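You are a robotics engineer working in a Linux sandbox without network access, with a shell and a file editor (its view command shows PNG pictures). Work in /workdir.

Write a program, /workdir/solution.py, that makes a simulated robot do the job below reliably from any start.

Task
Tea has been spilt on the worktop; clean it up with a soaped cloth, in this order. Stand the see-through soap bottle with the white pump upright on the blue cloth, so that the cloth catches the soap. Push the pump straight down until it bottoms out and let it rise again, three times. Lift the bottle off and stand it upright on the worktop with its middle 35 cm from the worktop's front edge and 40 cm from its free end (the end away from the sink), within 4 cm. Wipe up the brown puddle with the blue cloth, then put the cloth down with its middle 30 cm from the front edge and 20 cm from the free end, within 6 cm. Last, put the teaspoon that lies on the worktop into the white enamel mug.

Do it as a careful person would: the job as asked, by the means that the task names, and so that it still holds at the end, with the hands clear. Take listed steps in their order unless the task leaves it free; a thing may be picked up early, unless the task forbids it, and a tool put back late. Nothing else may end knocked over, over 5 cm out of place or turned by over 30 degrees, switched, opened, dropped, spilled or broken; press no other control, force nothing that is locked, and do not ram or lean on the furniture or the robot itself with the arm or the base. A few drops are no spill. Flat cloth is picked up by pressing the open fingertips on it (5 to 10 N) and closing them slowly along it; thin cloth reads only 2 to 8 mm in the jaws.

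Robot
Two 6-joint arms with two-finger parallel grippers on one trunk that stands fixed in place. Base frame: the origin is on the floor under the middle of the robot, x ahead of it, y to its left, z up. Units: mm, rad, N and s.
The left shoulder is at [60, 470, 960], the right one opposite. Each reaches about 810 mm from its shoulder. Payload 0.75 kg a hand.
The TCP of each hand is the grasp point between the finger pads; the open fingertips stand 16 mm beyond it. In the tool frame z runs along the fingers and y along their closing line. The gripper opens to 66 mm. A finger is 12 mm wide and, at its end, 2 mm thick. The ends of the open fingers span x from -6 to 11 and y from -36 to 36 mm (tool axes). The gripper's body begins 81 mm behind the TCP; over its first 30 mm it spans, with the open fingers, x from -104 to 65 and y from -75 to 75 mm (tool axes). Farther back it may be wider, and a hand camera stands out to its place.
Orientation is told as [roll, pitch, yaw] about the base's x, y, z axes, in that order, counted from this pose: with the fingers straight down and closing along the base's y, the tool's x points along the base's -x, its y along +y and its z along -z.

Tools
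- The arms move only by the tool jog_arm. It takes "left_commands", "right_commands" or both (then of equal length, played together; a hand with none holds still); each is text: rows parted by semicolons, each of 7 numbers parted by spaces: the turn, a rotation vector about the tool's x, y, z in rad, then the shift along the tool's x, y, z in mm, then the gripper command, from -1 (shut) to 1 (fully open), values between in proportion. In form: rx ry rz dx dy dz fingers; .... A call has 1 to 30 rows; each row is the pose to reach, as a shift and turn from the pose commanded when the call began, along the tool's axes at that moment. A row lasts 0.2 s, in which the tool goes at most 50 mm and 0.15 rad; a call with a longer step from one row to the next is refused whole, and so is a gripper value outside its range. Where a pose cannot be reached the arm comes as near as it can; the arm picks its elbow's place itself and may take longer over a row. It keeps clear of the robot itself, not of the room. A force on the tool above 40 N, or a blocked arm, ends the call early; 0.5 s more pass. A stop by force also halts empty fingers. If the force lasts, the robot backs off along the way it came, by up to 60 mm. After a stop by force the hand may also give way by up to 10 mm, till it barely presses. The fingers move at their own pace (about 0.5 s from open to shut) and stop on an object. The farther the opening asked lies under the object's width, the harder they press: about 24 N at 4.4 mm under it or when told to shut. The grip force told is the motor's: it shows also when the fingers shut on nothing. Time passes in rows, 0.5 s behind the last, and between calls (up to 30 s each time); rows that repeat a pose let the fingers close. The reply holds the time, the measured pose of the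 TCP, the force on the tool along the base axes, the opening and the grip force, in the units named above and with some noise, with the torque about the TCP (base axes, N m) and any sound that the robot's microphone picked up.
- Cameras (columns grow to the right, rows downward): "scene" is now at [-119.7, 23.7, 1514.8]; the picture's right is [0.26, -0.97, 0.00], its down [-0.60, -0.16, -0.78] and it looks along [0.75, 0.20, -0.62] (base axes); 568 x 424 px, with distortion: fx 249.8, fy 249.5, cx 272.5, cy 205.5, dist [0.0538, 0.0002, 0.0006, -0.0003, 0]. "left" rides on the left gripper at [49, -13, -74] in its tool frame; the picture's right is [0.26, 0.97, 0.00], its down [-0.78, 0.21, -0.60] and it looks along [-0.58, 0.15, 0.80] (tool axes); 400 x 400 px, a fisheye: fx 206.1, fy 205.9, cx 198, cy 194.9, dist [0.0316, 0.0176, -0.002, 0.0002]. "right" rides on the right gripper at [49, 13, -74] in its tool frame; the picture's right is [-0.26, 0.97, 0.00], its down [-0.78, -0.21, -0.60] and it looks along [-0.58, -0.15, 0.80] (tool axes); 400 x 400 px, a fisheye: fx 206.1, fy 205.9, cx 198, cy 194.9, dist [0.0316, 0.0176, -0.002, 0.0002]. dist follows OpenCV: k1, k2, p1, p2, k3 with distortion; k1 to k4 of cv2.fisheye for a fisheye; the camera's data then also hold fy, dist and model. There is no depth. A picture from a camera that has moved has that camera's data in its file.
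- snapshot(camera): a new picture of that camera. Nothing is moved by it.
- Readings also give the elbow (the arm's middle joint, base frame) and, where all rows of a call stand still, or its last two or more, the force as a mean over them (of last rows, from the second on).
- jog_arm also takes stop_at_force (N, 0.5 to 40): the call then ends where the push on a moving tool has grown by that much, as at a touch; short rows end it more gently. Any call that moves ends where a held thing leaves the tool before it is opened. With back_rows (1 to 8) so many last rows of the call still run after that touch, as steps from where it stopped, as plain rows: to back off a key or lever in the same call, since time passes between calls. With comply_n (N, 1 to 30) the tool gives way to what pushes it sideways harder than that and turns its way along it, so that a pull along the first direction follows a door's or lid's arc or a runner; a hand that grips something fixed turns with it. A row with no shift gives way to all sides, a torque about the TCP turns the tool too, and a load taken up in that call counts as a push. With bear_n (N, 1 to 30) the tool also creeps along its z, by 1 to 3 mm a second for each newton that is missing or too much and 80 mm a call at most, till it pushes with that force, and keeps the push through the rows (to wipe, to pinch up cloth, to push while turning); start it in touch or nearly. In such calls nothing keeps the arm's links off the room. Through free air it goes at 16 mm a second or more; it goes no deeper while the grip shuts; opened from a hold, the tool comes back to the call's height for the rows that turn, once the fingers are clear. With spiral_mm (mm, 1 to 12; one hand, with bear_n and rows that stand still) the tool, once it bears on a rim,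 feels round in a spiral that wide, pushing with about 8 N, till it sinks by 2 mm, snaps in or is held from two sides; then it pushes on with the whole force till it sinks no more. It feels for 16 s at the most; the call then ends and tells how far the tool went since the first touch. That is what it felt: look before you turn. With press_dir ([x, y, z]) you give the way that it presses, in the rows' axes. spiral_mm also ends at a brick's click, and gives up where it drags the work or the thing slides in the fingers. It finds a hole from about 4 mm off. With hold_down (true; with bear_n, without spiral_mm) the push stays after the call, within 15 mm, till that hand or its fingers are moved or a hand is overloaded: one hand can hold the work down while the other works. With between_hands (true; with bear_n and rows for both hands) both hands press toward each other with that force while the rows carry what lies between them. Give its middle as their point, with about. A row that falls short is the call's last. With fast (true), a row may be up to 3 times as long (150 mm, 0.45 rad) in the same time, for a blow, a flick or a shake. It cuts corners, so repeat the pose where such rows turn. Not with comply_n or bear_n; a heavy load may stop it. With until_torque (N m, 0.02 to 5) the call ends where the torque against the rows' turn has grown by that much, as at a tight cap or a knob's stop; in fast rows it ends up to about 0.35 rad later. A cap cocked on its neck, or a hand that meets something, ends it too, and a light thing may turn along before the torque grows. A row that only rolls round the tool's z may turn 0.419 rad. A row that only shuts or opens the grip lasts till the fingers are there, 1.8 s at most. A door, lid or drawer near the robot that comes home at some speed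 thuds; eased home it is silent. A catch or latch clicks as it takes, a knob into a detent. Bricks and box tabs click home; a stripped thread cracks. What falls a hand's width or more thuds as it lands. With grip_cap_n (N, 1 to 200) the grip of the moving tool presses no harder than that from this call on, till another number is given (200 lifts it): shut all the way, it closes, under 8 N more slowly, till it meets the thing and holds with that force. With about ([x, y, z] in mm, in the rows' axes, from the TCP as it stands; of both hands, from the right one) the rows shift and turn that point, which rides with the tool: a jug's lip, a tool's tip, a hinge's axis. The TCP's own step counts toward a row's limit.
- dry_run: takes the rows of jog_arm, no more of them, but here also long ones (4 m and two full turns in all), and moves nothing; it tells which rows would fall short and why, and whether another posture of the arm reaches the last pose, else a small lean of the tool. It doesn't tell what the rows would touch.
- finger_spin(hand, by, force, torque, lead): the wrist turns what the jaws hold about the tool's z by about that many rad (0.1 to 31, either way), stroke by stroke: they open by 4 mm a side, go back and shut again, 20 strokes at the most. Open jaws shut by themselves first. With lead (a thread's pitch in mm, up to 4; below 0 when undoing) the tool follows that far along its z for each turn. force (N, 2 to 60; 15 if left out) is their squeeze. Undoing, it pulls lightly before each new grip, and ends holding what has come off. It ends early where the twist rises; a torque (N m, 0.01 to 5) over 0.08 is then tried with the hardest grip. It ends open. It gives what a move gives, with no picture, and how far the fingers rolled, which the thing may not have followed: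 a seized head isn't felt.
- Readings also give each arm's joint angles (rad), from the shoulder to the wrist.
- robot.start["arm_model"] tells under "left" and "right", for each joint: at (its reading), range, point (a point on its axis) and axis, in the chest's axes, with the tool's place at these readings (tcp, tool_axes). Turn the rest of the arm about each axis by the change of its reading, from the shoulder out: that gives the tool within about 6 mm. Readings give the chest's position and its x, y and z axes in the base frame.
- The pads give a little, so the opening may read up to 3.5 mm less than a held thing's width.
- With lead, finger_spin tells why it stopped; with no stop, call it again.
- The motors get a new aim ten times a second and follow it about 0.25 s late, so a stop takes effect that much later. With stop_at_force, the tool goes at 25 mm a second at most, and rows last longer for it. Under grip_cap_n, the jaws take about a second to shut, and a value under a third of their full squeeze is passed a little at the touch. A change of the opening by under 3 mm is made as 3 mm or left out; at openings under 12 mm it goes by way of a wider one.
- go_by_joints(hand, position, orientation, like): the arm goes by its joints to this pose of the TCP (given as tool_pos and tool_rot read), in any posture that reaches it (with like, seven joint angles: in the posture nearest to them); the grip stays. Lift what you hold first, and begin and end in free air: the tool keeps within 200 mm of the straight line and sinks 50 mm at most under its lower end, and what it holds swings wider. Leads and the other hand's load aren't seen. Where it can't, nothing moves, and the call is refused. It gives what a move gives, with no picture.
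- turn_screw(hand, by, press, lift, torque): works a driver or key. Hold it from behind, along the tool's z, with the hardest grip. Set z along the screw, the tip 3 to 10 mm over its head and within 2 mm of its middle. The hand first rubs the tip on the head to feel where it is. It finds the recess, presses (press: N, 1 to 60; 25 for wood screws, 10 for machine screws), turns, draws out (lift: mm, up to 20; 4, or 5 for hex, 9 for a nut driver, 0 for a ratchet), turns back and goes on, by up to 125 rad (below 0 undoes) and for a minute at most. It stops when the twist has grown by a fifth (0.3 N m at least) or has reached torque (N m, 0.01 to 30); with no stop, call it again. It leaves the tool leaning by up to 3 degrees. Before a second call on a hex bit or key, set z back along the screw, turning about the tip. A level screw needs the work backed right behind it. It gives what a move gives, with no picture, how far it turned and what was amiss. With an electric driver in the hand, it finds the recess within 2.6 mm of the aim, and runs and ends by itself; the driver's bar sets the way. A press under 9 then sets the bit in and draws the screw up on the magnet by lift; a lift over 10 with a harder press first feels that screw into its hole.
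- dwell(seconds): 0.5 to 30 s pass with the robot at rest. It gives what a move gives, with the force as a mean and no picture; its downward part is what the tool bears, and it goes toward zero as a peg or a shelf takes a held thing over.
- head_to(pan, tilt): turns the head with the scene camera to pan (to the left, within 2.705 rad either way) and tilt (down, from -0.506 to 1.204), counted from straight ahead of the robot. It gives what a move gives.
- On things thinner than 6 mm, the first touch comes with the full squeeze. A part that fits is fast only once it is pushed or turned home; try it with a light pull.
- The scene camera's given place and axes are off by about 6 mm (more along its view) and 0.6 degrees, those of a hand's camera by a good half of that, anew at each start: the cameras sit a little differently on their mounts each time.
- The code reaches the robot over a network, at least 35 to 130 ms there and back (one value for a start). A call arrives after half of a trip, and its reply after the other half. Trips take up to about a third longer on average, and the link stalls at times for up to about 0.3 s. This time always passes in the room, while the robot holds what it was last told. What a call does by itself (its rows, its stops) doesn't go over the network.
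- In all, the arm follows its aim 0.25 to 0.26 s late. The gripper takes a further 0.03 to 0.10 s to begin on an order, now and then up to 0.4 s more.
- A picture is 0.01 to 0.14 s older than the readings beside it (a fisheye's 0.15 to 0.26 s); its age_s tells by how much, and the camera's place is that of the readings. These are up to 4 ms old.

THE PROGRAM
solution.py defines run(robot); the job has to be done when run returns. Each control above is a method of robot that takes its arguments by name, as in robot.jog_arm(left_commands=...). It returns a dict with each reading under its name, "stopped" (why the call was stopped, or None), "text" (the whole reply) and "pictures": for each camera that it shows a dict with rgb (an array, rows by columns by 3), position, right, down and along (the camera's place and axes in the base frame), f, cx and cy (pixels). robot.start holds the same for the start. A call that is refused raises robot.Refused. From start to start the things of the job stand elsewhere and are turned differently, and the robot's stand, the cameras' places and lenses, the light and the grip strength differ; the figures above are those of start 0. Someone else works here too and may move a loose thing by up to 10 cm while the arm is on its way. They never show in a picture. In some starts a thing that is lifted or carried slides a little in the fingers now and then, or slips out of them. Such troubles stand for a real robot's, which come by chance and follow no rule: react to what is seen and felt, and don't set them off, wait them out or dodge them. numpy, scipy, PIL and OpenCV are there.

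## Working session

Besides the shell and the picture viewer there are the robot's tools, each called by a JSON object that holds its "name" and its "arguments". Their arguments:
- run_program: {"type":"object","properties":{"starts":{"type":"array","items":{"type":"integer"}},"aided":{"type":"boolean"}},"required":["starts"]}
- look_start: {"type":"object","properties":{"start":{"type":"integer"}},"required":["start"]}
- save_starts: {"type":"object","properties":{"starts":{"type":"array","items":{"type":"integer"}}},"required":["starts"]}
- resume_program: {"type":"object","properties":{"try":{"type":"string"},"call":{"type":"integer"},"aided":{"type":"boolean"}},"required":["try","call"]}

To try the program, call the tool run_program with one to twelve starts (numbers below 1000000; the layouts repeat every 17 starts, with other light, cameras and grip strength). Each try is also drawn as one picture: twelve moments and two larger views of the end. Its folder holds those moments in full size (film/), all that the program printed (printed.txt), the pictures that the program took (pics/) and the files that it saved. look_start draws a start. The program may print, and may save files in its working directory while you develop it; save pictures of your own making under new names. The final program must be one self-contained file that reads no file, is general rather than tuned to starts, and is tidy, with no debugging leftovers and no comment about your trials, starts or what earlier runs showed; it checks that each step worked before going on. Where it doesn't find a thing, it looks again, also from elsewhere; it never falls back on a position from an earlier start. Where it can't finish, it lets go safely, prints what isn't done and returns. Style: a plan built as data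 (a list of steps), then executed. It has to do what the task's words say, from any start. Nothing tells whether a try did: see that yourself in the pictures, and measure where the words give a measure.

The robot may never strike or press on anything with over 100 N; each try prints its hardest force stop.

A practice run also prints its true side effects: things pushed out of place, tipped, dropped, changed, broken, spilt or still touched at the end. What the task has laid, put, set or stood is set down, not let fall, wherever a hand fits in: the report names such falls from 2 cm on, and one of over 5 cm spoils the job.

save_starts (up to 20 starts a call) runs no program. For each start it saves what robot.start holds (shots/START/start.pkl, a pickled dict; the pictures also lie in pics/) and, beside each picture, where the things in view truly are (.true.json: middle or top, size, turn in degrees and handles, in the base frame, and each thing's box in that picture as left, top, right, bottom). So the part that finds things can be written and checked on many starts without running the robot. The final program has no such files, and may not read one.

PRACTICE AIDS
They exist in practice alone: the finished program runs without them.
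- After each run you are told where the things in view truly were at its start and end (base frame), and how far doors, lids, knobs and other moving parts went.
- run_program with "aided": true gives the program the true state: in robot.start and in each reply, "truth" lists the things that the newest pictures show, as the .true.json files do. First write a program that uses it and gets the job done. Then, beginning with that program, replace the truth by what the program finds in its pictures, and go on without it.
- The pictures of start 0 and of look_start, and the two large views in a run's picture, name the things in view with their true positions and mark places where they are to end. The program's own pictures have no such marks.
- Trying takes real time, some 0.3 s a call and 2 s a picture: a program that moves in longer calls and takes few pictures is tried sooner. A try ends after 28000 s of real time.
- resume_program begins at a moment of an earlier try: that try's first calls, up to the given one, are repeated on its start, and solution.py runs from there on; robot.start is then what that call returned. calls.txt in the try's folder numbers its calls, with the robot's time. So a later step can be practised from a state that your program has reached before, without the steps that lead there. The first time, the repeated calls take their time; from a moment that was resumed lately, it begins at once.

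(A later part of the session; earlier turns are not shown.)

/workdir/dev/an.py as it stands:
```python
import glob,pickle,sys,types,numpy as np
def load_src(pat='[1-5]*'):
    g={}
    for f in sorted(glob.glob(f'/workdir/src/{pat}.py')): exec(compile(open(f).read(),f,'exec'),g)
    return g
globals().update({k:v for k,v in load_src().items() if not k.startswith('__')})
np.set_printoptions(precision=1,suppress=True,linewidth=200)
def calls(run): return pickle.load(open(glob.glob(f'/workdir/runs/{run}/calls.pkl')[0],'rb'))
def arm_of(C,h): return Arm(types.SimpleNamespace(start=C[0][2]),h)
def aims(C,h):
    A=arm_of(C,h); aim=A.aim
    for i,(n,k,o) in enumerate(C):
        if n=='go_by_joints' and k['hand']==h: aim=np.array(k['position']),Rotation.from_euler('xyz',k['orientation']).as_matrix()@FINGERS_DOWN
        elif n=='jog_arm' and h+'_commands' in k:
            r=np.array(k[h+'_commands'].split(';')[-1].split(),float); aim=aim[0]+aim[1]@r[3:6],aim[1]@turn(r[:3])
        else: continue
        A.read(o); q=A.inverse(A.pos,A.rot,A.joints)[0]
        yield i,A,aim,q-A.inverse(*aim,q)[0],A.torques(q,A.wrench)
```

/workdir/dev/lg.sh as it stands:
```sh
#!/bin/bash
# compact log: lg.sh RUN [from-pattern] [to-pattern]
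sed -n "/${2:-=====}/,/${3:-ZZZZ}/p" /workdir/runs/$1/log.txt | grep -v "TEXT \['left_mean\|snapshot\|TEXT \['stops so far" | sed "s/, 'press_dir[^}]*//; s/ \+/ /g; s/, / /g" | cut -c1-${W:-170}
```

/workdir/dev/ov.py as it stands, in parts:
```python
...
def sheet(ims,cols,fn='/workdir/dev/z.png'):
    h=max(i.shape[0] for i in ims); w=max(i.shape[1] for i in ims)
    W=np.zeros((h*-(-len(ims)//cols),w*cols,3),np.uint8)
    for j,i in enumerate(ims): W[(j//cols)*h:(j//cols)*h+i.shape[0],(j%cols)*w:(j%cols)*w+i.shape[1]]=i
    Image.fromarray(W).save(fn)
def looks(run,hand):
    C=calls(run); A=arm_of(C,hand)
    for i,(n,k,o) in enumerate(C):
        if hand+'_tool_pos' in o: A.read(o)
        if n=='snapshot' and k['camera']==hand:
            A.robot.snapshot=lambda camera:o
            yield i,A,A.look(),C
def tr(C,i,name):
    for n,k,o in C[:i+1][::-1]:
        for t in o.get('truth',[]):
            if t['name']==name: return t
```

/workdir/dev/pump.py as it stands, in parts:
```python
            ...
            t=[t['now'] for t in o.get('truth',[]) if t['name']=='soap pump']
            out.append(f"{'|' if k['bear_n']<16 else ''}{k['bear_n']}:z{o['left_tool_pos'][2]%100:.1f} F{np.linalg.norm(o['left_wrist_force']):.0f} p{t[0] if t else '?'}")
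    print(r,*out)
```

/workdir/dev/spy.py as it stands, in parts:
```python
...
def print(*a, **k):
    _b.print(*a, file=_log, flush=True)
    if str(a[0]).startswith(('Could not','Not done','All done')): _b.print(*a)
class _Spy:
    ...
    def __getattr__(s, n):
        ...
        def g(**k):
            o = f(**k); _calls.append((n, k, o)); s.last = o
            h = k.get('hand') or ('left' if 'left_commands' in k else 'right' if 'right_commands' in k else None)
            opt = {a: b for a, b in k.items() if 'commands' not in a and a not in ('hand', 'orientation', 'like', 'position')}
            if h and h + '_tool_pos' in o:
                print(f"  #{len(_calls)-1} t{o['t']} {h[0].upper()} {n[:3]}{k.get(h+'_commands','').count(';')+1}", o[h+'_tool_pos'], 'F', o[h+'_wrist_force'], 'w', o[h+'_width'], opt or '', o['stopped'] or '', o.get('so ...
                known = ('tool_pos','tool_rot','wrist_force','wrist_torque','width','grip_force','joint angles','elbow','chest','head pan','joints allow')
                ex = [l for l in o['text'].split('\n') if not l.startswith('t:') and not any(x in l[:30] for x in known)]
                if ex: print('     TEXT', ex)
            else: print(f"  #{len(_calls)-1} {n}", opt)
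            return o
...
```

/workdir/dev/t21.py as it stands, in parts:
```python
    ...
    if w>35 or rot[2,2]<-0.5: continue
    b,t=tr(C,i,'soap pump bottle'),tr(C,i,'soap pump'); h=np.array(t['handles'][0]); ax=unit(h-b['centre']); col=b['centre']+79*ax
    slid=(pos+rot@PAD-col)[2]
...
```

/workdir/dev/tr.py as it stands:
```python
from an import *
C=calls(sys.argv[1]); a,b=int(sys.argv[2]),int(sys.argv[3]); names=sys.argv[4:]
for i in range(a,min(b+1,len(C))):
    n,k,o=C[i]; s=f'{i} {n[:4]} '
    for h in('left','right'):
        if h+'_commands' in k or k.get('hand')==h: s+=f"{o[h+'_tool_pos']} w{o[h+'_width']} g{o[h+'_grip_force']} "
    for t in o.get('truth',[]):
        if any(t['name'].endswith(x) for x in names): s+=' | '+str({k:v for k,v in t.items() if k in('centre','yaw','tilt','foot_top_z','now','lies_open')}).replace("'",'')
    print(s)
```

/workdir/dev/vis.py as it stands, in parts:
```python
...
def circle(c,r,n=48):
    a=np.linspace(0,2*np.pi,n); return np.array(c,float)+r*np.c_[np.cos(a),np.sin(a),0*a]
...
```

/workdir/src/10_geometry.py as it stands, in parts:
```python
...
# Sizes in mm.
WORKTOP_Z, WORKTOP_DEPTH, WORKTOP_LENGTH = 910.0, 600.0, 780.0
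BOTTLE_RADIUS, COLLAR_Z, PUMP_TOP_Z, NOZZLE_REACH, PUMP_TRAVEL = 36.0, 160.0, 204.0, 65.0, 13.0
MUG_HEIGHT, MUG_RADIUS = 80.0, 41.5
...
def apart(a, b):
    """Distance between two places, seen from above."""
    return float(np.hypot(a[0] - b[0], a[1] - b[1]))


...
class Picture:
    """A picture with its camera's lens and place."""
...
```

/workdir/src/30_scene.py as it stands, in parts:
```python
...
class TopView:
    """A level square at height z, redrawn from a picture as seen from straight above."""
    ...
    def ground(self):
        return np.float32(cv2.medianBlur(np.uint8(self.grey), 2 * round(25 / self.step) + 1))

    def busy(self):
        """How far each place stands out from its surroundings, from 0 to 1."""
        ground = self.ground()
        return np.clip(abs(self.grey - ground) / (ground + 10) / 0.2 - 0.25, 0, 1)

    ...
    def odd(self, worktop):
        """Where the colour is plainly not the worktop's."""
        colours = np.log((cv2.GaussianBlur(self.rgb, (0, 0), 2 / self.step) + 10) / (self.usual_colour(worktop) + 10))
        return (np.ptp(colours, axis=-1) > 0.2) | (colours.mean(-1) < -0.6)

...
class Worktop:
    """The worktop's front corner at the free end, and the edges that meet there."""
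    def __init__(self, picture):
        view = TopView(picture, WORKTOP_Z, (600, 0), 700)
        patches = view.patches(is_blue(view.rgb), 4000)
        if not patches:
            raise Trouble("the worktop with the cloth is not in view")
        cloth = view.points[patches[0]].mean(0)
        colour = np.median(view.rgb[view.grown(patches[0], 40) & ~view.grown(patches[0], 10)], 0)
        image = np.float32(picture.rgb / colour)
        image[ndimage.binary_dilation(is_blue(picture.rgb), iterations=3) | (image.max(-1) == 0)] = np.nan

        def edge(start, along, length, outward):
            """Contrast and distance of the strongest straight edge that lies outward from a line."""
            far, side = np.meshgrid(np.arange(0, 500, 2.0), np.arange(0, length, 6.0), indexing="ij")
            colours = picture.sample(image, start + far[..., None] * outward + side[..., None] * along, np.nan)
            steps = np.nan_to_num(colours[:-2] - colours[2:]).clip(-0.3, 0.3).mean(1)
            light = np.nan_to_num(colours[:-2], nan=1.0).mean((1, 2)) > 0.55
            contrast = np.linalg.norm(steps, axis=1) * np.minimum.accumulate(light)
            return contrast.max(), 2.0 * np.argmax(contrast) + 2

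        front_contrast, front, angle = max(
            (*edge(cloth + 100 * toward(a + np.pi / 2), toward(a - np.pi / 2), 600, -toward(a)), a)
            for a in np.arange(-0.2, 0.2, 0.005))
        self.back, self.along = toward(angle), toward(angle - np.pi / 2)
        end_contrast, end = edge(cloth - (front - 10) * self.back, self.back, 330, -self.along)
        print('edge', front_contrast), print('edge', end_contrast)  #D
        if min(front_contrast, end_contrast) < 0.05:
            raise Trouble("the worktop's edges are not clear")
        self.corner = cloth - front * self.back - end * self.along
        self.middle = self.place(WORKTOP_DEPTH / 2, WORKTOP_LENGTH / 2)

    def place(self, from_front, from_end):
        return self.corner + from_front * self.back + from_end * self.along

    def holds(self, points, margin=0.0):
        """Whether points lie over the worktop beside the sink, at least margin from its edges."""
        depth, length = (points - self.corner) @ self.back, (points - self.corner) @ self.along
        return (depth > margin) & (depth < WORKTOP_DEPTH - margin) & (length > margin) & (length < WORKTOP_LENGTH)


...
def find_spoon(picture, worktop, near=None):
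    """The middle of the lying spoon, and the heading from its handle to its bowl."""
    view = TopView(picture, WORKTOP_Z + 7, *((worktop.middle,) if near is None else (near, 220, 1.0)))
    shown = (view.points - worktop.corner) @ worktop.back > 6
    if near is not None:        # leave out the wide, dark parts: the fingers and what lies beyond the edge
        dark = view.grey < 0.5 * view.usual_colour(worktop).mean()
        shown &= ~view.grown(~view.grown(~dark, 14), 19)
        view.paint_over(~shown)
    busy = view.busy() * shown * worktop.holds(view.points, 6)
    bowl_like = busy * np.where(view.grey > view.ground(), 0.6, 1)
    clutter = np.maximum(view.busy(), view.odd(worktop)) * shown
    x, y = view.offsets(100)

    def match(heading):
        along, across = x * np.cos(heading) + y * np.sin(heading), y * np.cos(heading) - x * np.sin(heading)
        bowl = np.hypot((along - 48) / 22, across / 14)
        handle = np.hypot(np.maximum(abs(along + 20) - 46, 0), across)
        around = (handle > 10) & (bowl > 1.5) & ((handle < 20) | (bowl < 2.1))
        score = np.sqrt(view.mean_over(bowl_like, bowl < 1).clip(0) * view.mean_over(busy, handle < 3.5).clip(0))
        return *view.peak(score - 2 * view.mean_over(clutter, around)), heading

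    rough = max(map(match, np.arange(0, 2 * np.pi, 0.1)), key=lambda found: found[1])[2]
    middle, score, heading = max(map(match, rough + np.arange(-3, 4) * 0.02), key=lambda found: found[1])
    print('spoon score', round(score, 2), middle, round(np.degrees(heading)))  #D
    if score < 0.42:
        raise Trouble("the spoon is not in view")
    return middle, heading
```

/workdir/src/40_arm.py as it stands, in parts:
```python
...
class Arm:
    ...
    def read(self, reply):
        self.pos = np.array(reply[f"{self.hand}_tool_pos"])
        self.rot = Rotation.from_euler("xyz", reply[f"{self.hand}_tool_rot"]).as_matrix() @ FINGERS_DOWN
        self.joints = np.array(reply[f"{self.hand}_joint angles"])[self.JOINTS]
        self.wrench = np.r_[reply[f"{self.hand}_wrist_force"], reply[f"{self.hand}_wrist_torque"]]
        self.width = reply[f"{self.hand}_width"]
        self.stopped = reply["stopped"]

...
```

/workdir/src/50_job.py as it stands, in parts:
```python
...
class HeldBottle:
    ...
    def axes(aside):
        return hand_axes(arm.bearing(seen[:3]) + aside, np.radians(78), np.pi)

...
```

View /workdir/dev/z.png

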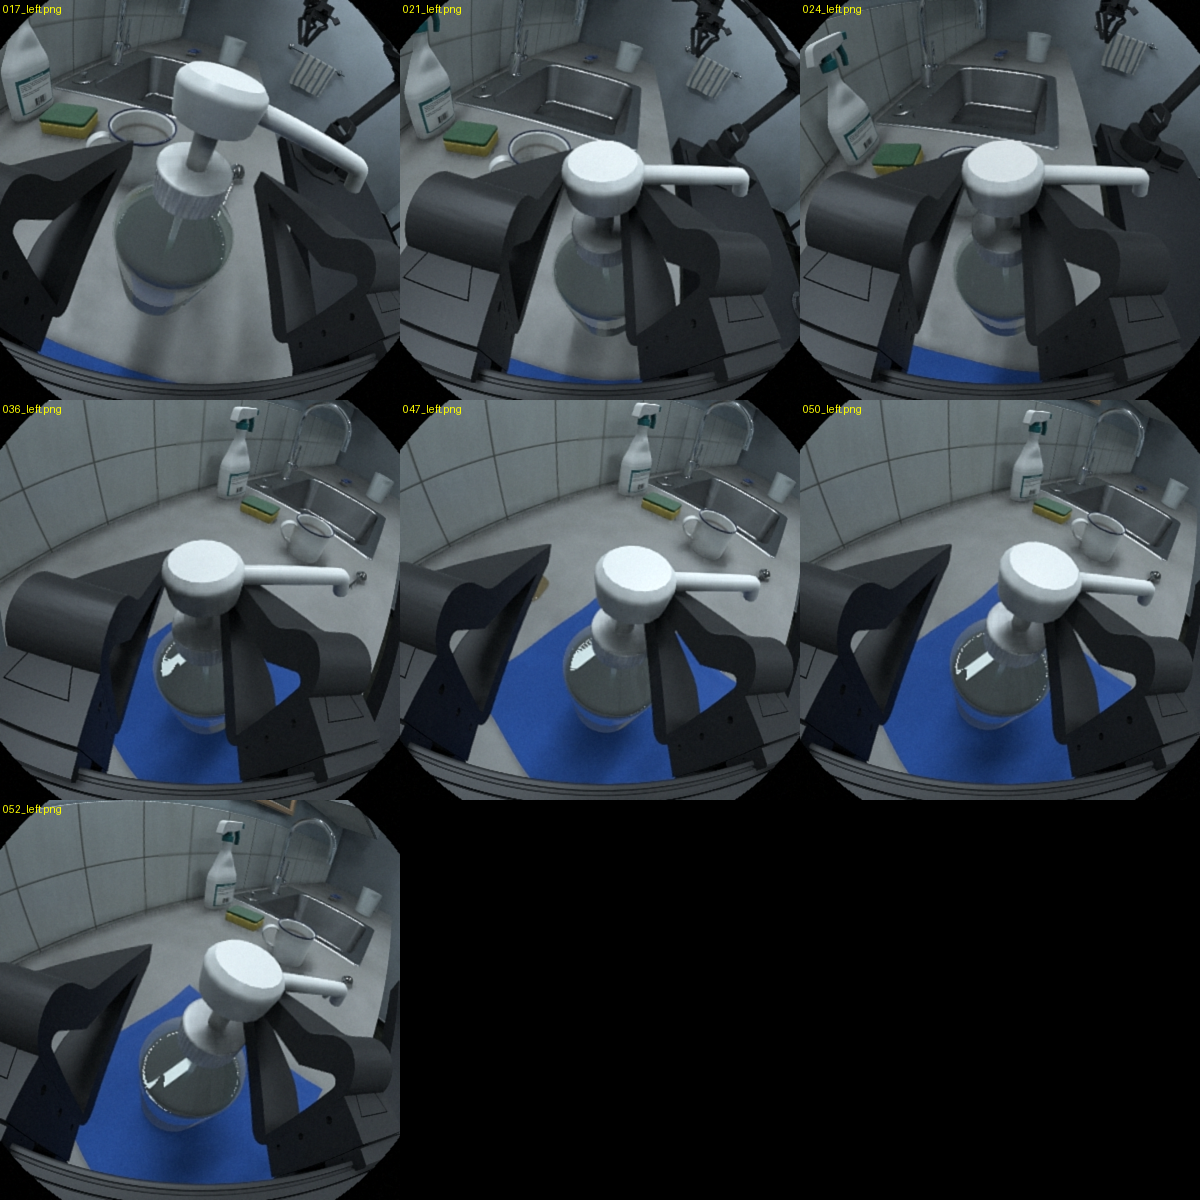

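```bash
cd /workdir && grep -H "grip \[" runs/01[0-8]*/log.txt | sed 's/ \+/ /g; s/\[ /[/' | awk '{split($3,a,"[");  if (a[2]+0 < -6) print}' | sed 's/runs.//; s/.log.txt//' | awk '{k=$1; if(k!=p){print; p=k}}'; python dev/tr.py 012_start4 60 112 "bottle" "soap pump"| cut -c1-230 | grep -v snap | sed 's/foot_top_z/z/; s/centre/c/g; s/\.0//g' | head -40
```

```text
012_start4: grip [-25.53 2.13 1.09] clear 11
013_start0: grip [-26.14 11.24 -3.46] clear 10 w 24.7
013_start11: grip [-25.22 5.81 0.97] clear 7 w 24.0
013_start13: grip [-11.86 8.37 5.61] clear 0 w 48.4
013_start2: grip [-9.52 -0.3 4.57] clear -7 w 47.8
018_start0: grip [-24.48 4.31 1.15] clear 8 w 23.9
018_start13: grip [-26.8 10. 0.42] clear 8 w 24.8
018_start7: grip [-26.53 8.92 2.04] clear 9 w 24.2
61 jog_ [418.2, 355.9, 1173.1] w0 g20.7  | {c: [416, 363, 995], yaw: 113, tilt: 0, z: [914, 1076]} | {c: [408, 359, 1108], now: -0}
62 jog_ [420, 361.1, 1144.7] w0 g20.8  | {c: [416, 363, 995], yaw: 113, tilt: 0, z: [914, 1076]} | {c: [408, 359, 1108], now: -0}
63 jog_ [415.4, 362.6, 1121] w0 g20.6  | {c: [416, 363, 994], yaw: 113, tilt: 1, z: [912, 1076]} | {c: [405, 360, 1094], now: 13}
64 jog_ [415.3, 362.9, 1120.6] w0 g20.7  | {c: [416, 363, 993], yaw: 113, tilt: 1, z: [912, 1075]} | {c: [406, 360, 1093], now: 13}
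65 jog_ [412.2, 362.7, 1173.7] w0 g20.1  | {c: [417, 362, 995], yaw: 113, tilt: 0, z: [914, 1076]} | {c: [410, 358, 1108], now: -0}
66 jog_ [411.7, 362.5, 1174.1] w65.9 g0.1  | {c: [417, 362, 995], yaw: 113, tilt: 0, z: [914, 1076]} | {c: [410, 358, 1108], now: -0}
67 jog_ [405.1, 365.4, 1265.1] w65.9 g0.2  | {c: [417, 362, 995], yaw: 113, tilt: 0, z: [914, 1076]} | {c: [410, 358, 1108], now: -0}
68 jog_ [301, 468.7, 1157] w65.9 g0  | {c: [417, 362, 995], yaw: 113, tilt: 0, z: [914, 1076]} | {c: [410, 358, 1108], now: -0}
71 jog_ [350.7, 500.7, 1103.1] w65.9 g0  | {c: [417, 362, 995], yaw: 113, tilt: 0, z: [914, 1076]} | {c: [410, 358, 1108], now: -0}
73 jog_ [383.2, 442.9, 1094.3] w65.9 g0.1  | {c: [417, 362, 995], yaw: 113, tilt: 0, z: [914, 1076]} | {c: [410, 358, 1108], now: -0}
75 jog_ [406.8, 395.4, 1080.4] w65.9 g0.1  | {c: [417, 362, 995], yaw: 113, tilt: 0, z: [914, 1076]} | {c: [410, 358, 1108], now: -0}
77 jog_ [422.5, 369.3, 1077.6] w65.9 g0  | {c: [417, 362, 995], yaw: 113, tilt: 0, z: [914, 1076]} | {c: [410, 358, 1108], now: -0}
79 jog_ [423.5, 369.5, 1078] w28.1 g25.9  | {c: [418, 362, 995], yaw: 113, tilt: 1, z: [913, 1076]} | {c: [411, 359, 1108], now: -0}
80 jog_ [424.8, 369.9, 1109.3] w28.1 g26.5  | {c: [420, 363, 1025], yaw: 113, tilt: 1, z: [944, 1107]} | {c: [413, 359, 1139], now: -0}
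82 jog_ [472.1, 297.4, 1117.2] w28.1 g25.4  | {c: [468, 290, 1033], yaw: 106, tilt: 0, z: [952, 1115]} | {c: [459, 288, 1146], now: -0}
84 jog_ [525.1, 220.5, 1113.3] w28.1 g26  | {c: [520, 213, 1029], yaw: 101, tilt: 1, z: [947, 1110]} | {c: [512, 212, 1142], now: -0}
86 jog_ [576.2, 150.9, 1114.2] w28.1 g26.5  | {c: [572, 144, 1030], yaw: 98, tilt: 0, z: [949, 1111]} | {c: [563, 142, 1143], now: -0}
88 jog_ [629.2, 76, 1112.1] w28.1 g26.2  | {c: [625, 69, 1027], yaw: 95, tilt: 1, z: [946, 1109]} | {c: [618, 68, 1140], now: -0}
90 jog_ [631.2, 75.3, 1087.9] w28.1 g26.5  | {c: [626, 70, 1003], yaw: 95, tilt: 2, z: [921, 1086]} | {c: [620, 67, 1116], now: -0}
91 jog_ [633.4, 75.7, 1088.2] w28.1 g25.7  | {c: [629, 69, 1003], yaw: 95, tilt: 1, z: [922, 1085]} | {c: [621, 67, 1116], now: -0}
92 jog_ [633.3, 75.6, 1087.7] w28.1 g26.3  | {c: [629, 69, 1003], yaw: 95, tilt: 1, z: [921, 1085]} | {c: [621, 67, 1116], now: -0}
93 jog_ [632.3, 75.5, 1093.3] w65.9 g0  | {c: [629, 70, 991], yaw: 95, tilt: 0, z: [910, 1072]} | {c: [620, 69, 1104], now: -0}
94 jog_ [614.5, 165.1, 1106.3] w65.9 g0  | {c: [585, 139, 996], yaw: 67, tilt: 12, z: [908, 1084]} | {c: [600, 138, 1108], now: -0}
95 jog_ [298.1, 471.1, 1159.9] w65.9 g0  | {c: [509, 214, 995], yaw: 58, tilt: 2, z: [912, 1077]} | {c: [505, 218, 1108], now: -0}
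98 jog_ [422.6, 188.5, 1107.3] w65.9 g0.1  | {c: [509, 214, 995], yaw: 58, tilt: 2, z: [912, 1077]} | {c: [505, 218, 1108], now: -0}
99 jog_ [396.3, 118.5, 1101.5] w65.9 g0.1  | {c: [509, 214, 995], yaw: 58, tilt: 2, z: [912, 1077]} | {c: [505, 218, 1108], now: -0}
101 jog_ [446.3, 171.3, 1077.4] w65.9 g0  | {c: [509, 214, 995], yaw: 58, tilt: 2, z: [912, 1077]} | {c: [505, 218, 1108], now: -0}
103 jog_ [483.4, 201.4, 1073.2] w65.9 g0  | {c: [509, 214, 995], yaw: 58, tilt: 2, z: [912, 1077]} | {c: [505, 218, 1108], now: -0}
105 jog_ [508.5, 221.1, 1064.9] w65.9 g0.1  | {c: [509, 214, 995], yaw: 58, tilt: 2, z: [912, 1077]} | {c: [505, 218, 1108], now: -0}
107 jog_ [509.2, 221, 1064.7] w28.9 g25.5  | {c: [508, 215, 995], yaw: 58, tilt: 2, z: [912, 1077]} | {c: [504, 220, 1108], now: -0}
108 jog_ [509.8, 220.3, 1097.5] w28.9 g25.7  | {c: [508, 214, 1028], yaw: 59, tilt: 2, z: [945, 1110]} | {c: [504, 220, 1141], now: -0}
110 jog_ [559.6, 148.1, 1103.1] w28.9 g25.3  | {c: [557, 143, 1033], yaw: 55, tilt: 1, z: [951, 1115]} | {c: [552, 148, 1146], now: -0}
112 jog_ [591.1, 108.7, 1081.7] w28.9 g25.2  | {c: [587, 104, 1011], yaw: 51, tilt: 2, z: [929, 1093]} | {c: [583, 111, 1124], now: -0}
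```

```bash
cd /workdir && cat > dev/t40.py <<'EOF'
# set-downs of a slid bottle
from an import *
for run in sys.argv[1:]:
    C=calls(run); print(run)
    def T(i,name):
        for n,k,o in C[:i+1][::-1]:
            for t in o.get('truth',[]):
                if t['name']==name: return t
    w=[o.get('left_width') for n,k,o in C]
    js=[i for i,(n,k,o) in enumerate(C) if 'left_commands' in k]
    for a,b in zip(js,js[1:]):
        if 20<w[a]<26 and w[b]>40:
            k0=js.index(a)
            for i in js[k0-3:k0+8]:
                o=C[i][2]; B=T(i,'soap pump bottle'); P=T(i,'soap pump')
                print(' ',i,np.round(o['left_tool_pos']).astype(int),'F',np.round(o['left_wrist_force']).astype(int),'w',w[i],'|',np.round(B['centre']).astype(int),'yaw',B['yaw'],'tilt',B['tilt'],'pump',P['now'])
                if w[i]>60 and o['left_tool_pos'][2]>1140: break
EOF
cd dev; python t40.py 018_start0 018_start13 013_start0 013_start11
```

```text
018_start0
  98 [ 627   56 1097] F [ 3 -1  1] w 23.9 | [629  62 999] yaw 118.0 tilt 3 pump -0.0
  99 [ 627   57 1095] F [ 2 -2  2] w 23.9 | [629  62 996] yaw 118.0 tilt 3 pump -0.0
  100 [ 627   56 1092] F [ 2 -2  2] w 23.9 | [628  62 993] yaw 118.0 tilt 3 pump -0.0
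  101 [ 627   56 1091] F [ 4 -2  4] w 23.9 | [628  62 993] yaw 118.0 tilt 3 pump -0.0
  102 [ 627   56 1091] F [ 4 -1  2] w 48.1 | [619  60 991] yaw 113.0 tilt 0 pump -0.0
  104 [ 615   52 1068] F [ 18 -11  -2] w 47.9 | [619  59 991] yaw 113.0 tilt 0 pump -0.0
  106 [ 614   52 1067] F [18 -8 -2] w 65.9 | [619  59 991] yaw 113.0 tilt 0 pump -0.0
  107 [ 572  131 1063] F [18 -9 -5] w 65.9 | [619  59 991] yaw 113.0 tilt 0 pump -0.0
  108 [ 302  472 1158] F [ 2 -1 -8] w 65.9 | [619  59 991] yaw 113.0 tilt 0 pump -0.0
018_start13
  96 [ 620   55 1096] F [ 4 -5  2] w 24.7 | [618  62 997] yaw 116.0 tilt 3 pump -0.0
  97 [ 620   55 1094] F [ 0 -1  1] w 24.7 | [619  62 995] yaw 116.0 tilt 3 pump -0.0
  98 [ 620   55 1092] F [ 4 -3  2] w 24.7 | [619  63 993] yaw 116.0 tilt 3 pump -0.0
  99 [ 620   55 1092] F [ 4 -3  4] w 24.7 | [619  62 993] yaw 116.0 tilt 3 pump -0.0
  100 [ 620   56 1093] F [-1  2  1] w 47.7 | [619  59 991] yaw 117.0 tilt 0 pump -0.0
  102 [ 616   50 1060] F [ 4 -2  6] w 47.7 | [619  59 991] yaw 117.0 tilt 0 pump -0.0
  104 [ 615   49 1058] F [-4  3 -1] w 65.7 | [619  59 991] yaw 117.0 tilt 0 pump -0.0
  105 [ 571  126 1068] F [19 -9 -1] w 65.7 | [619  59 991] yaw 117.0 tilt 0 pump -0.0
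  106 [ 301  470 1158] F [ 2 -1 -7] w 65.7 | [619  59 991] yaw 117.0 tilt 0 pump -0.0
013_start0
  31 [ 474  249 1102] F [1 0 3] w 24.1 | [ 469  259 1000] yaw 128.0 tilt 1 pump -0.0
  32 [ 474  249 1099] F [ 0 -1  3] w 24.1 | [469 259 997] yaw 128.0 tilt 1 pump -0.0
  33 [ 474  249 1097] F [-2  1  4] w 24.1 | [469 259 995] yaw 128.0 tilt 1 pump -0.0
  34 [ 474  249 1097] F [-1  1  5] w 24.1 | [469 258 995] yaw 128.0 tilt 1 pump -0.0
  35 [ 474  249 1099] F [0 0 0] w 47.9 | [466 256 995] yaw 127.0 tilt 3 pump -0.0
  37 [ 461  243 1068] F [1 0 7] w 48.3 | [469 257 995] yaw 127.0 tilt 1 pump -0.0
  39 [ 467  249 1070] F [-10   0   0] w 48.3 | [470 257 995] yaw 127.0 tilt 0 pump -0.0
  41 [ 467  249 1070] F [0 0 1] w 65.9 | [470 257 995] yaw 127.0 tilt 0 pump -0.0
  42 [ 408  317 1082] F [13 -2 -1] w 65.9 | [470 257 995] yaw 127.0 tilt 0 pump -0.0
  43 [ 303  471 1157] F [ 2 -2 -8] w 65.9 | [470 257 995] yaw 127.0 tilt 0 pump -0.0
013_start11
  93 [ 634   59 1093] F [ 4 -1  2] w 24.3 | [631  67 998] yaw 119.0 tilt 3 pump -0.0
  94 [ 634   59 1090] F [ 4 -1  2] w 24.3 | [631  67 995] yaw 119.0 tilt 3 pump -0.0
  95 [ 634   59 1087] F [ 4 -3  2] w 24.3 | [631  67 993] yaw 119.0 tilt 3 pump -0.0
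  96 [ 634   59 1087] F [ 8 -4  4] w 24.3 | [631  67 992] yaw 119.0 tilt 3 pump -0.0
  97 [ 634   59 1087] F [ 4 -1  2] w 48.6 | [624  62 992] yaw 123.0 tilt 1 pump -0.0
  99 [ 617   54 1058] F [ 24 -11  -3] w 48.3 | [622  61 991] yaw 123.0 tilt 0 pump -0.0
  101 [ 617   55 1056] F [-6  4 -2] w 65.9 | [622  61 991] yaw 123.0 tilt 0 pump -0.0
  102 [ 573  132 1073] F [14 -7 -4] w 65.9 | [622  61 991] yaw 123.0 tilt 0 pump -0.0
  103 [ 301  471 1160] F [13 -1  8] w 65.9 | [622  61 991] yaw 123.0 tilt 0 pump -0.0
```

```bash
cd /workdir && python dev/tr.py 012_start4 86 96 "bottle" | cut -c1-150; W=220 dev/lg.sh 012_start4 "===== stand the bottle at" "Could not" | grep -v miss | sed -n 22,38p; cd runs/012_start4/pics; ls *left.png | tr '\n' ' '
```

```text
86 jog_ [576.2, 150.9, 1114.2] w28.1 g26.5  | {centre: [572.0, 144.0, 1030.0], yaw: 98.0, tilt: 0, foot_top_z: [949.0, 1111.0]}
87 snap  | {centre: [572.0, 144.0, 1030.0], yaw: 98.0, tilt: 0, foot_top_z: [949.0, 1111.0]}
88 jog_ [629.2, 76.0, 1112.1] w28.1 g26.2  | {centre: [625.0, 69.0, 1027.0], yaw: 95.0, tilt: 1, foot_top_z: [946.0, 1109.0]}
89 snap  | {centre: [625.0, 69.0, 1027.0], yaw: 95.0, tilt: 1, foot_top_z: [946.0, 1109.0]}
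90 jog_ [631.2, 75.3, 1087.9] w28.1 g26.5  | {centre: [626.0, 70.0, 1003.0], yaw: 95.0, tilt: 2, foot_top_z: [921.0, 1086.0]}
91 jog_ [633.4, 75.7, 1088.2] w28.1 g25.7  | {centre: [629.0, 69.0, 1003.0], yaw: 95.0, tilt: 1, foot_top_z: [922.0, 1085.0]}
92 jog_ [633.3, 75.6, 1087.7] w28.1 g26.3  | {centre: [629.0, 69.0, 1003.0], yaw: 95.0, tilt: 1, foot_top_z: [921.0, 1085.0]}
93 jog_ [632.3, 75.5, 1093.3] w65.9 g0.0  | {centre: [629.0, 70.0, 991.0], yaw: 95.0, tilt: 0, foot_top_z: [910.0, 1072.0]}
94 jog_ [614.5, 165.1, 1106.3] w65.9 g0.0  | {centre: [585.0, 139.0, 996.0], yaw: 67.0, tilt: 12, foot_top_z: [908.0, 1084.0]}
95 jog_ [298.1, 471.1, 1159.9] w65.9 g0.0  | {centre: [509.0, 214.0, 995.0], yaw: 58.0, tilt: 2, foot_top_z: [912.0, 1077.0]}
96 snap  | {centre: [509.0, 214.0, 995.0], yaw: 58.0, tilt: 2, foot_top_z: [912.0, 1077.0]}
 #82 t124.3 L jog9 [472.1 297.4 1117.2] F [-15.7 1.7 -6.3] w 28.1 
bottle fit [ 471.97 297.58 1118.07] [ -2. 1. 210.] 0.45
 grip [-2.16 0.1 -0.29] clear 39
 #84 t127.7 L jog9 [525.1 220.5 1113.3] F [-18.3 3.2 -6.6] w 28.1 
bottle fit [ 524.88 220.71 1113.81] [ -2. 2. 208.] 0.43
 grip [-2.53 0.19 -0.3 ] clear 35
 #86 t131.1 L jog9 [576.2 150.9 1114.2] F [-21.9 6.9 -8.2] w 28.1 
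bottle fit [ 575.95 150.91 1114.98] [ -2. 1. 203.] 0.46
 grip [-2.24 0.3 -0.13] clear 36
 #88 t134.4 L jog9 [629.2 76.0 1112.1] F [-33.6 11.1 -9.7] w 28.1 
bottle fit [ 629.04 76.63 1112.97] [ -2. 2. 197.] 0.43
 grip [-2.21 0.12 -0.72] clear 34
 #90 t136.7 L jog5 [631.2 75.3 1087.9] F [-30.4 10.3 -8.7] w 28.1 stopped in row 4 (left hand): the force on the tool passed its limit at 40 N (the readings are from after the stop); the commanded pose is now the measure
Could not stand the bottle at its place: stopped in row 4 (left hand): the force on the tool passed its limit at 40 N (the readings are from after the stop); the commanded pose is now the measured one
000_left.png 010_left.png 012_left.png 015_left.png 017_left.png 021_left.png 024_left.png 027_left.png 029_left.png 052_left.png 054_left.png 063_left.png 072_left.png 088_left.png 090_left.png 092_left.png 095_left.png 098_left.png 101_left.png 103_left.png 106_left.png 108_left.png 122_left.png 124_left.png 126_left.png 128_left.png 132_left.png 134_left.png 
```

```bash
cd /workdir && cat > dev/t41.py <<'EOF'
# where slipped spoons land
from an import *
for run in sys.argv[1:]:
    C=calls(run)
    def T(i,name):
        for n,k,o in C[:i+1][::-1]:
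            for t in o.get('truth',[]):
                if t['name']==name: return t
    for i,(n,k,o) in enumerate(C):
        if 'right_commands' in k and 'left the tool' in str(o['stopped']):
            j=max(m for m in range(i) if 'right_commands' in C[m][1] and C[m][2]['right_width']>15)
            j2=min(m for m in range(j+1,i+1) if 'right_commands' in C[m][1])
            a=T(j,'teaspoon'); b=T(min(i+3,len(C)-1),'teaspoon'); c=T(i,'teaspoon')
            print(run,i,'dt',round(o['t']-C[j2][2]['t'],1),'w',C[j2][2]['right_width'],'hand',np.round(o['right_tool_pos']).astype(int),'from',np.round(a['centre'][:2]),a['yaw'],'| then',np.round(c['centre']),c['yaw'],'| to',np.round(b['centre']),b['yaw'],'tilt',b['tilt'])
EOF
cd dev; python t41.py 014_start4 014_start7 015_start6 016_start14 016_start5 016_start6 017_start14 017_start5 017_start6 018_start0 018_start7 | sed 's/\.\([] ]\)/\1/g; s/ \+/ /g'
```

```text
014_start4 29 dt 2.2 w 6.3 hand [342 -63 991] from [346 -85] -80.0 | then [336 -81 917] -82.0 | to [336 -81 917] -82.0 tilt 18
014_start7 29 dt 3.0 w 6.6 hand [ 314 -32 1032] from [324 -31] -100.0 | then [317 -24 917] -110.0 | to [317 -24 917] -110.0 tilt 0
015_start6 208 dt 2.1 w 7.2 hand [ 367 -206 990] from [ 365 -170] 91.0 | then [ 365 -176 917] 92.0 | to [ 365 -176 917] 92.0 tilt 0
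016_start14 110 dt 3.1 w 7.2 hand [ 441 -167 981] from [ 439 -123] 125.0 | then [ 446 -124 917] 120.0 | to [ 446 -124 917] 120.0 tilt 18
016_start5 127 dt 2.1 w 6.5 hand [ 359 -185 995] from [ 369 -163] 77.0 | then [ 366 -172 917] 87.0 | to [ 366 -172 917] 87.0 tilt 18
016_start6 59 dt 1.2 w 3.2 hand [ 351 -207 930] from [ 355 -176] 103.0 | then [ 361 -171 917] 104.0 | to [ 364 -170 917] 107.0 tilt 18
016_start6 77 dt 4.3 w 6.8 hand [ 374 -163 1040] from [ 364 -170] 107.0 | then [ 347 -212 918] 110.0 | to [ 347 -212 918] 110.0 tilt 176
017_start14 56 dt 4.9 w 7.0 hand [ 416 -104 1042] from [ 372 -129] 90.0 | then [ 384 -135 917] 64.0 | to [ 384 -135 917] 64.0 tilt 18
017_start5 189 dt 3.0 w 6.0 hand [ 362 -214 1032] from [ 362 -193] 87.0 | then [ 337 -245 917] 79.0 | to [ 337 -245 917] 79.0 tilt 5
017_start6 18 dt 2.6 w 4.3 hand [ 350 -169 1029] from [ 355 -175] 94.0 | then [ 352 -206 917] 104.0 | to [ 352 -206 917] 104.0 tilt 5
018_start0 152 dt 5.9 w 6.7 hand [ 435 -180 1046] from [ 398 -171] 123.0 | then [ 411 -303 918] 104.0 | to [ 411 -303 918] 104.0 tilt 18
018_start7 184 dt 2.2 w 5.9 hand [ 361 -181 995] from [ 358 -158] 91.0 | then [ 351 -167 917] 90.0 | to [ 351 -167 917] 90.0 tilt 13
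```

```bash
cd /workdir && cat dev/an.py | head -30; cat > dev/t42.py <<'EOF'
from ov import *
import io,contextlib
C=calls('018_start0')
sc=[(i,Picture(o['pictures']['scene'])) for i,(n,k,o) in enumerate(C) if n=='snapshot' and k['camera']=='scene']
with contextlib.redirect_stdout(io.StringIO()): W=Worktop(sc[0][1]); R=[(i,P) for i,A,P,_ in looks('018_start0','right')]
print(W.corner,[i for i,_ in sc if i>150][:6],[i for i,_ in R])
ims=[]
def top(P,z=917):
    v=TopView(P,z,W.place(200,780),250,1.0); im=np.uint8(np.clip(v.rgb*1.3,0,255))[::-1,::-1].copy()
    for d in range(0,451,50):
        for l in range(550,1001,50):
            p=W.place(d,l); r=int(250-(p[0]-W.place(200,780)[0])); c=int(250-(p[1]-W.place(200,780)[1]))
            cv2.circle(im,(c,r),1 if (d%100 or l%100) else 2,(255,0,0),-1)
    return im
ims.append(top([P for i,P in sc if i>155][0]))
ims+= [top(P) for i,P in R if i>155][:2]
sheet(ims,3)
EOF
cd dev && python t42.py
```

```text
import glob,pickle,sys,types,numpy as np
def load_src(pat='[1-5]*'):
    g={}
    for f in sorted(glob.glob(f'/workdir/src/{pat}.py')): exec(compile(open(f).read(),f,'exec'),g)
    return g
globals().update({k:v for k,v in load_src().items() if not k.startswith('__')})
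np.set_printoptions(precision=1,suppress=True,linewidth=200)
def calls(run): return pickle.load(open(glob.glob(f'/workdir/runs/{run}/calls.pkl')[0],'rb'))
def arm_of(C,h): return Arm(types.SimpleNamespace(start=C[0][2]),h)
def aims(C,h):
    A=arm_of(C,h); aim=A.aim
    for i,(n,k,o) in enumerate(C):
        if n=='go_by_joints' and k['hand']==h: aim=np.array(k['position']),Rotation.from_euler('xyz',k['orientation']).as_matrix()@FINGERS_DOWN
        elif n=='jog_arm' and h+'_commands' in k:
            r=np.array(k[h+'_commands'].split(';')[-1].split(),float); aim=aim[0]+aim[1]@r[3:6],aim[1]@turn(r[:3])
        else: continue
        A.read(o); q=A.inverse(A.pos,A.rot,A.joints)[0]
        yield i,A,aim,q-A.inverse(*aim,q)[0],A.torques(q,A.wrench)
[276.1 466.  910. ] [156, 157, 158, 160, 162, 173] [139, 141, 150, 164, 170, 181, 187, 198, 204, 215, 221, 232, 238]
```

View /workdir/dev/z.png

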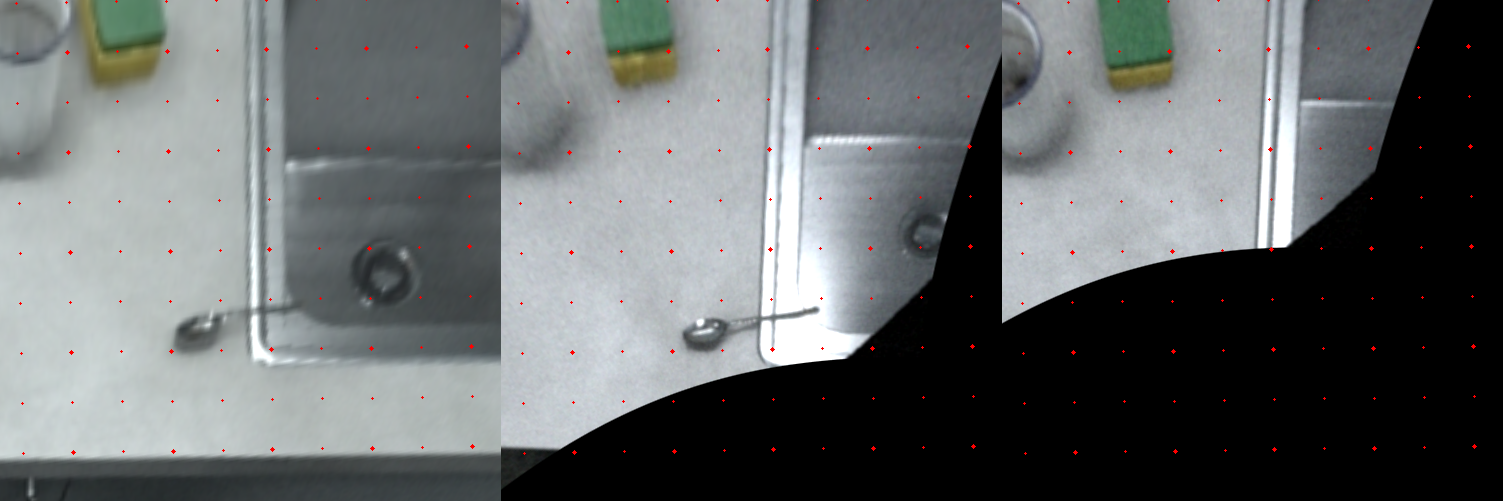

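```bash
cd /workdir && cp -r src dev/src_v3 && python - <<'EOF'
import re
def sub(f,a,b):
    s=open(f).read(); assert s.count(a)==1,(f,a,s.count(a)); open(f,'w').write(s.replace(a,b))
sub('src/10_geometry.py',"WORKTOP_Z, WORKTOP_DEPTH, WORKTOP_LENGTH = 910.0, 600.0, 780.0\n","WORKTOP_Z, WORKTOP_DEPTH, SINK_FROM_FRONT, SINK_FROM_END = 910.0, 600.0, 75.0, 765.0\n")
f='src/30_scene.py'
sub(f,"self.place(WORKTOP_DEPTH / 2, WORKTOP_LENGTH / 2)","self.place(WORKTOP_DEPTH / 2, SINK_FROM_END / 2)")
sub(f,'''    def holds(self, points, margin=0.0):
        """Whether points lie over the worktop beside the sink, at least margin from its edges."""
        depth, length = (points - self.corner) @ self.back, (points - self.corner) @ self.along
        return (depth > margin) & (depth < WORKTOP_DEPTH - margin) & (length > margin) & (length < WORKTOP_LENGTH)
''','''    def measure(self, points):
        return (points - self.corner) @ self.back, (points - self.corner) @ self.along

    def is_sink(self, points):
        from_front, from_end = self.measure(points)
        return (from_front > SINK_FROM_FRONT) & (from_end > SINK_FROM_END)

    def holds(self, points, margin=0.0):
        """Whether points lie over the worktop, at least margin from its edges."""
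        from_front, from_end = self.measure(points)
        inside = (from_front > margin) & (from_front < WORKTOP_DEPTH - margin) & (from_end > margin)
        return inside & ~self.is_sink(points)
''')
sub(f,'''    view = TopView(picture, WORKTOP_Z + 7, *((worktop.middle,) if near is None else (near, 220, 1.0)))
    shown = (view.points - worktop.corner) @ worktop.back > 6
''','''    view = TopView(picture, WORKTOP_Z + 7, *((worktop.place(300, 500), 520) if near is None else (near, 220, 1.0)))
    shown, sink = worktop.measure(view.points)[0] > 6, worktop.is_sink(view.points)
''')
sub(f,'''    busy = view.busy() * shown * worktop.holds(view.points, 6)
    bowl_like = busy * np.where(view.grey > view.ground(), 0.6, 1)
    clutter = np.maximum(view.busy(), view.odd(worktop)) * shown
''','''    busy = view.busy() * shown * (worktop.holds(view.points, 6) | sink)
    bowl_like = busy * np.where(view.grey > view.ground(), 0.6, 1) * ~sink
    clutter = np.maximum(view.busy(), view.odd(worktop)) * shown * ~sink
''')
EOF
ls shots | tr '\n' ' '; cat dev/t29.py
cat > dev/t43.py <<'EOF'
# scene spoon finder over runs: score at the truth, and best false score
from ov import *
import io,contextlib,re
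from multiprocessing import Pool
def one(run):
    C=calls(run); out=[]
    sc=[(i,Picture(o['pictures']['scene'])) for i,(n,k,o) in enumerate(C) if n=='snapshot' and k['camera']=='scene']
    with contextlib.redirect_stdout(io.StringIO()): W=Worktop(sc[0][1])
    last=None
    for i,P in sc:
        t=tr(C,i,'teaspoon'); b=tr(C,i,'soap pump bottle')
        key=(tuple(np.round(t['centre'])),b['centre'][0]>550, tuple(np.round(P.axes[:,2],1)))
        if key==last or not key[1] or 920<t['centre'][2]<950 or t['centre'][2]>985: continue
        last=key
        s=io.StringIO()
        with contextlib.redirect_stdout(s):
            try: find_spoon(P,W)
            except Trouble: pass
        v=[float(x) for x in re.findall(r'-?\d+\.?\d*',s.getvalue())]
        if t['centre'][2]>920: out.append(f'none:{v[0]}')
        else: out.append(f"{v[0]}/{apart(v[1:3],t['centre']):.0f}/{(v[4]-t['yaw']+180)%360-180:.0f}")
    return run+' '+' '.join(out[:9])
if __name__=='__main__':
    for l in Pool(4).map(one,sys.argv[1:]): print(l)
EOF
cd dev; nproc; python t43.py $(ls ../runs | grep "^01[38]_")
```

```text
0 1 10 100 101 102 103 104 105 106 107 108 109 11 110 111 112 113 114 115 116 117 118 119 12 120 121 122 123 124 125 126 127 128 129 13 130 131 132 133 134 135 136 137 138 139 14 15 16 2 3 4 5 6 7 8 9 # near-mode spoon and mug finders on all recorded right-hand looks
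from ov import *
import io,contextlib,re,an
G=an.load_src()
def quiet(f,*a,**k):
    b=io.StringIO()
    with contextlib.redirect_stdout(b):
        try: r=f(*a,**k)
        except Exception as e: r=None
    return r,b.getvalue()
for run in sys.argv[1:]:
  with contextlib.redirect_stdout(io.StringIO()): L=[(i,A.pos.copy(),A.rot.copy(),A.width,P,C) for i,A,P,C in looks(run,'right')]
  if not L: continue
  C=L[0][-1]; W=None
  for n,k,o in C:
    if n=='snapshot' and k['camera']=='scene': W=quiet(G['Worktop'],Picture(o['pictures']['scene']))[0]; break
  out=[]
  for i,pos,rot,w,P,C in L:
    t=tr(C,i,'teaspoon'); c=np.array(t['centre'])
    if w>60 and c[2]<925 and rot[2,2]<-.8 and apart(pos,c)<170 and pos[2]<1060:
        r,txt=quiet(G['find_spoon'],P,W,near=c); m=re.search(r'score (\S+) \[\s*(\S+)\s+(\S+).*\] (\S+)',txt)
        out.append(f"{float(m[1]):.2f}"+(f"(!{apart(c,[float(m[2]),float(m[3])]):.0f},{(float(m[4])-t['yaw']+180)%360-180:.0f})" if apart(c,[float(m[2]),float(m[3])])>22 or abs((float(m[4])-t['yaw']+180)%360-180)>9 else ''))
  print(run,*out)
2
013_start0 0.78/6/2 none:0.3
013_start11 0.76/5/0 0.35/39/2
013_start13 0.54/8/2 none:0.41
013_start2 0.73/12/-1 none:0.33
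013_start3 0.79/13/-1 none:0.26
013_start4 0.58/3/0 none:0.32
013_start5 0.55/6/-1 none:0.27
013_start7 0.59/14/-1 none:0.34
018_start0 0.77/4/2 0.68/15/15 0.73/16/15 0.69/13/15 0.69/15/15 0.7/18/17 0.7/13/15 0.7/16/15 0.72/18/17
018_start1 0.88/12/2 0.86/11/2 0.72/11/1 none:0.37
018_start11 0.77/5/0 none:0.35
018_start13 0.54/8/2 0.61/10/1 none:0.3
018_start15 0.85/9/1 none:0.43
018_start4 0.57/3/0 0.7/3/-2 0.69/5/-1 0.61/5/-2 none:0.39
018_start7 0.58/14/-1 0.7/13/1 0.71/9/2 none:0.41
018_start8 0.61/22/0 none:0.45
```

```bash
cd /workdir/dev && cat > t44.py <<'EOF'
from ov import *
import io,contextlib
np.set_printoptions(precision=0)
C=calls('018_start0')
sc=[(i,Picture(o['pictures']['scene'])) for i,(n,k,o) in enumerate(C) if n=='snapshot' and k['camera']=='scene']
with contextlib.redirect_stdout(io.StringIO()): W=Worktop(sc[0][1]); R={i:P for i,A,P,_ in looks('018_start0','right')}
for i in (164,238): 
    try: find_spoon(R[i],W,near=np.array([411,-303,917.]))
    except Trouble: pass
for run in ('018_start8','018_start15','018_start7','013_start13'):
    C=calls(run)
    sc=[(i,Picture(o['pictures']['scene'])) for i,(n,k,o) in enumerate(C) if n=='snapshot' and k['camera']=='scene']
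    with contextlib.redirect_stdout(io.StringIO()): W=Worktop(sc[0][1])
    try: find_spoon(sc[-1][1],W)
    except Trouble: pass
EOF
python t44.py; python t29.py $(ls ../runs | grep "^018_")
```

```text
spoon score 0.88 [ 412. -310.  917.] 104
spoon score 0.18 [ 579. -106.  917.] 92
spoon score 0.44 [ 569. -100.  917.] 353
spoon score 0.43 [ 624. -267.  917.] 157
spoon score 0.39 [677. -47. 917.] 189
spoon score 0.41 [653. 109. 917.] 195
018_start0 0.73 0.73
018_start1 0.77 0.48 0.83 0.64 0.79 0.81
018_start11 0.83 0.75
018_start13 0.81 0.52 0.88 0.77
018_start15 0.87 0.77
018_start4 0.84 0.66 0.85 0.63 0.89 0.52 0.70 0.68
018_start7 0.81 0.66 0.78 0.79 0.81 0.72
018_start8 0.82 0.70
```

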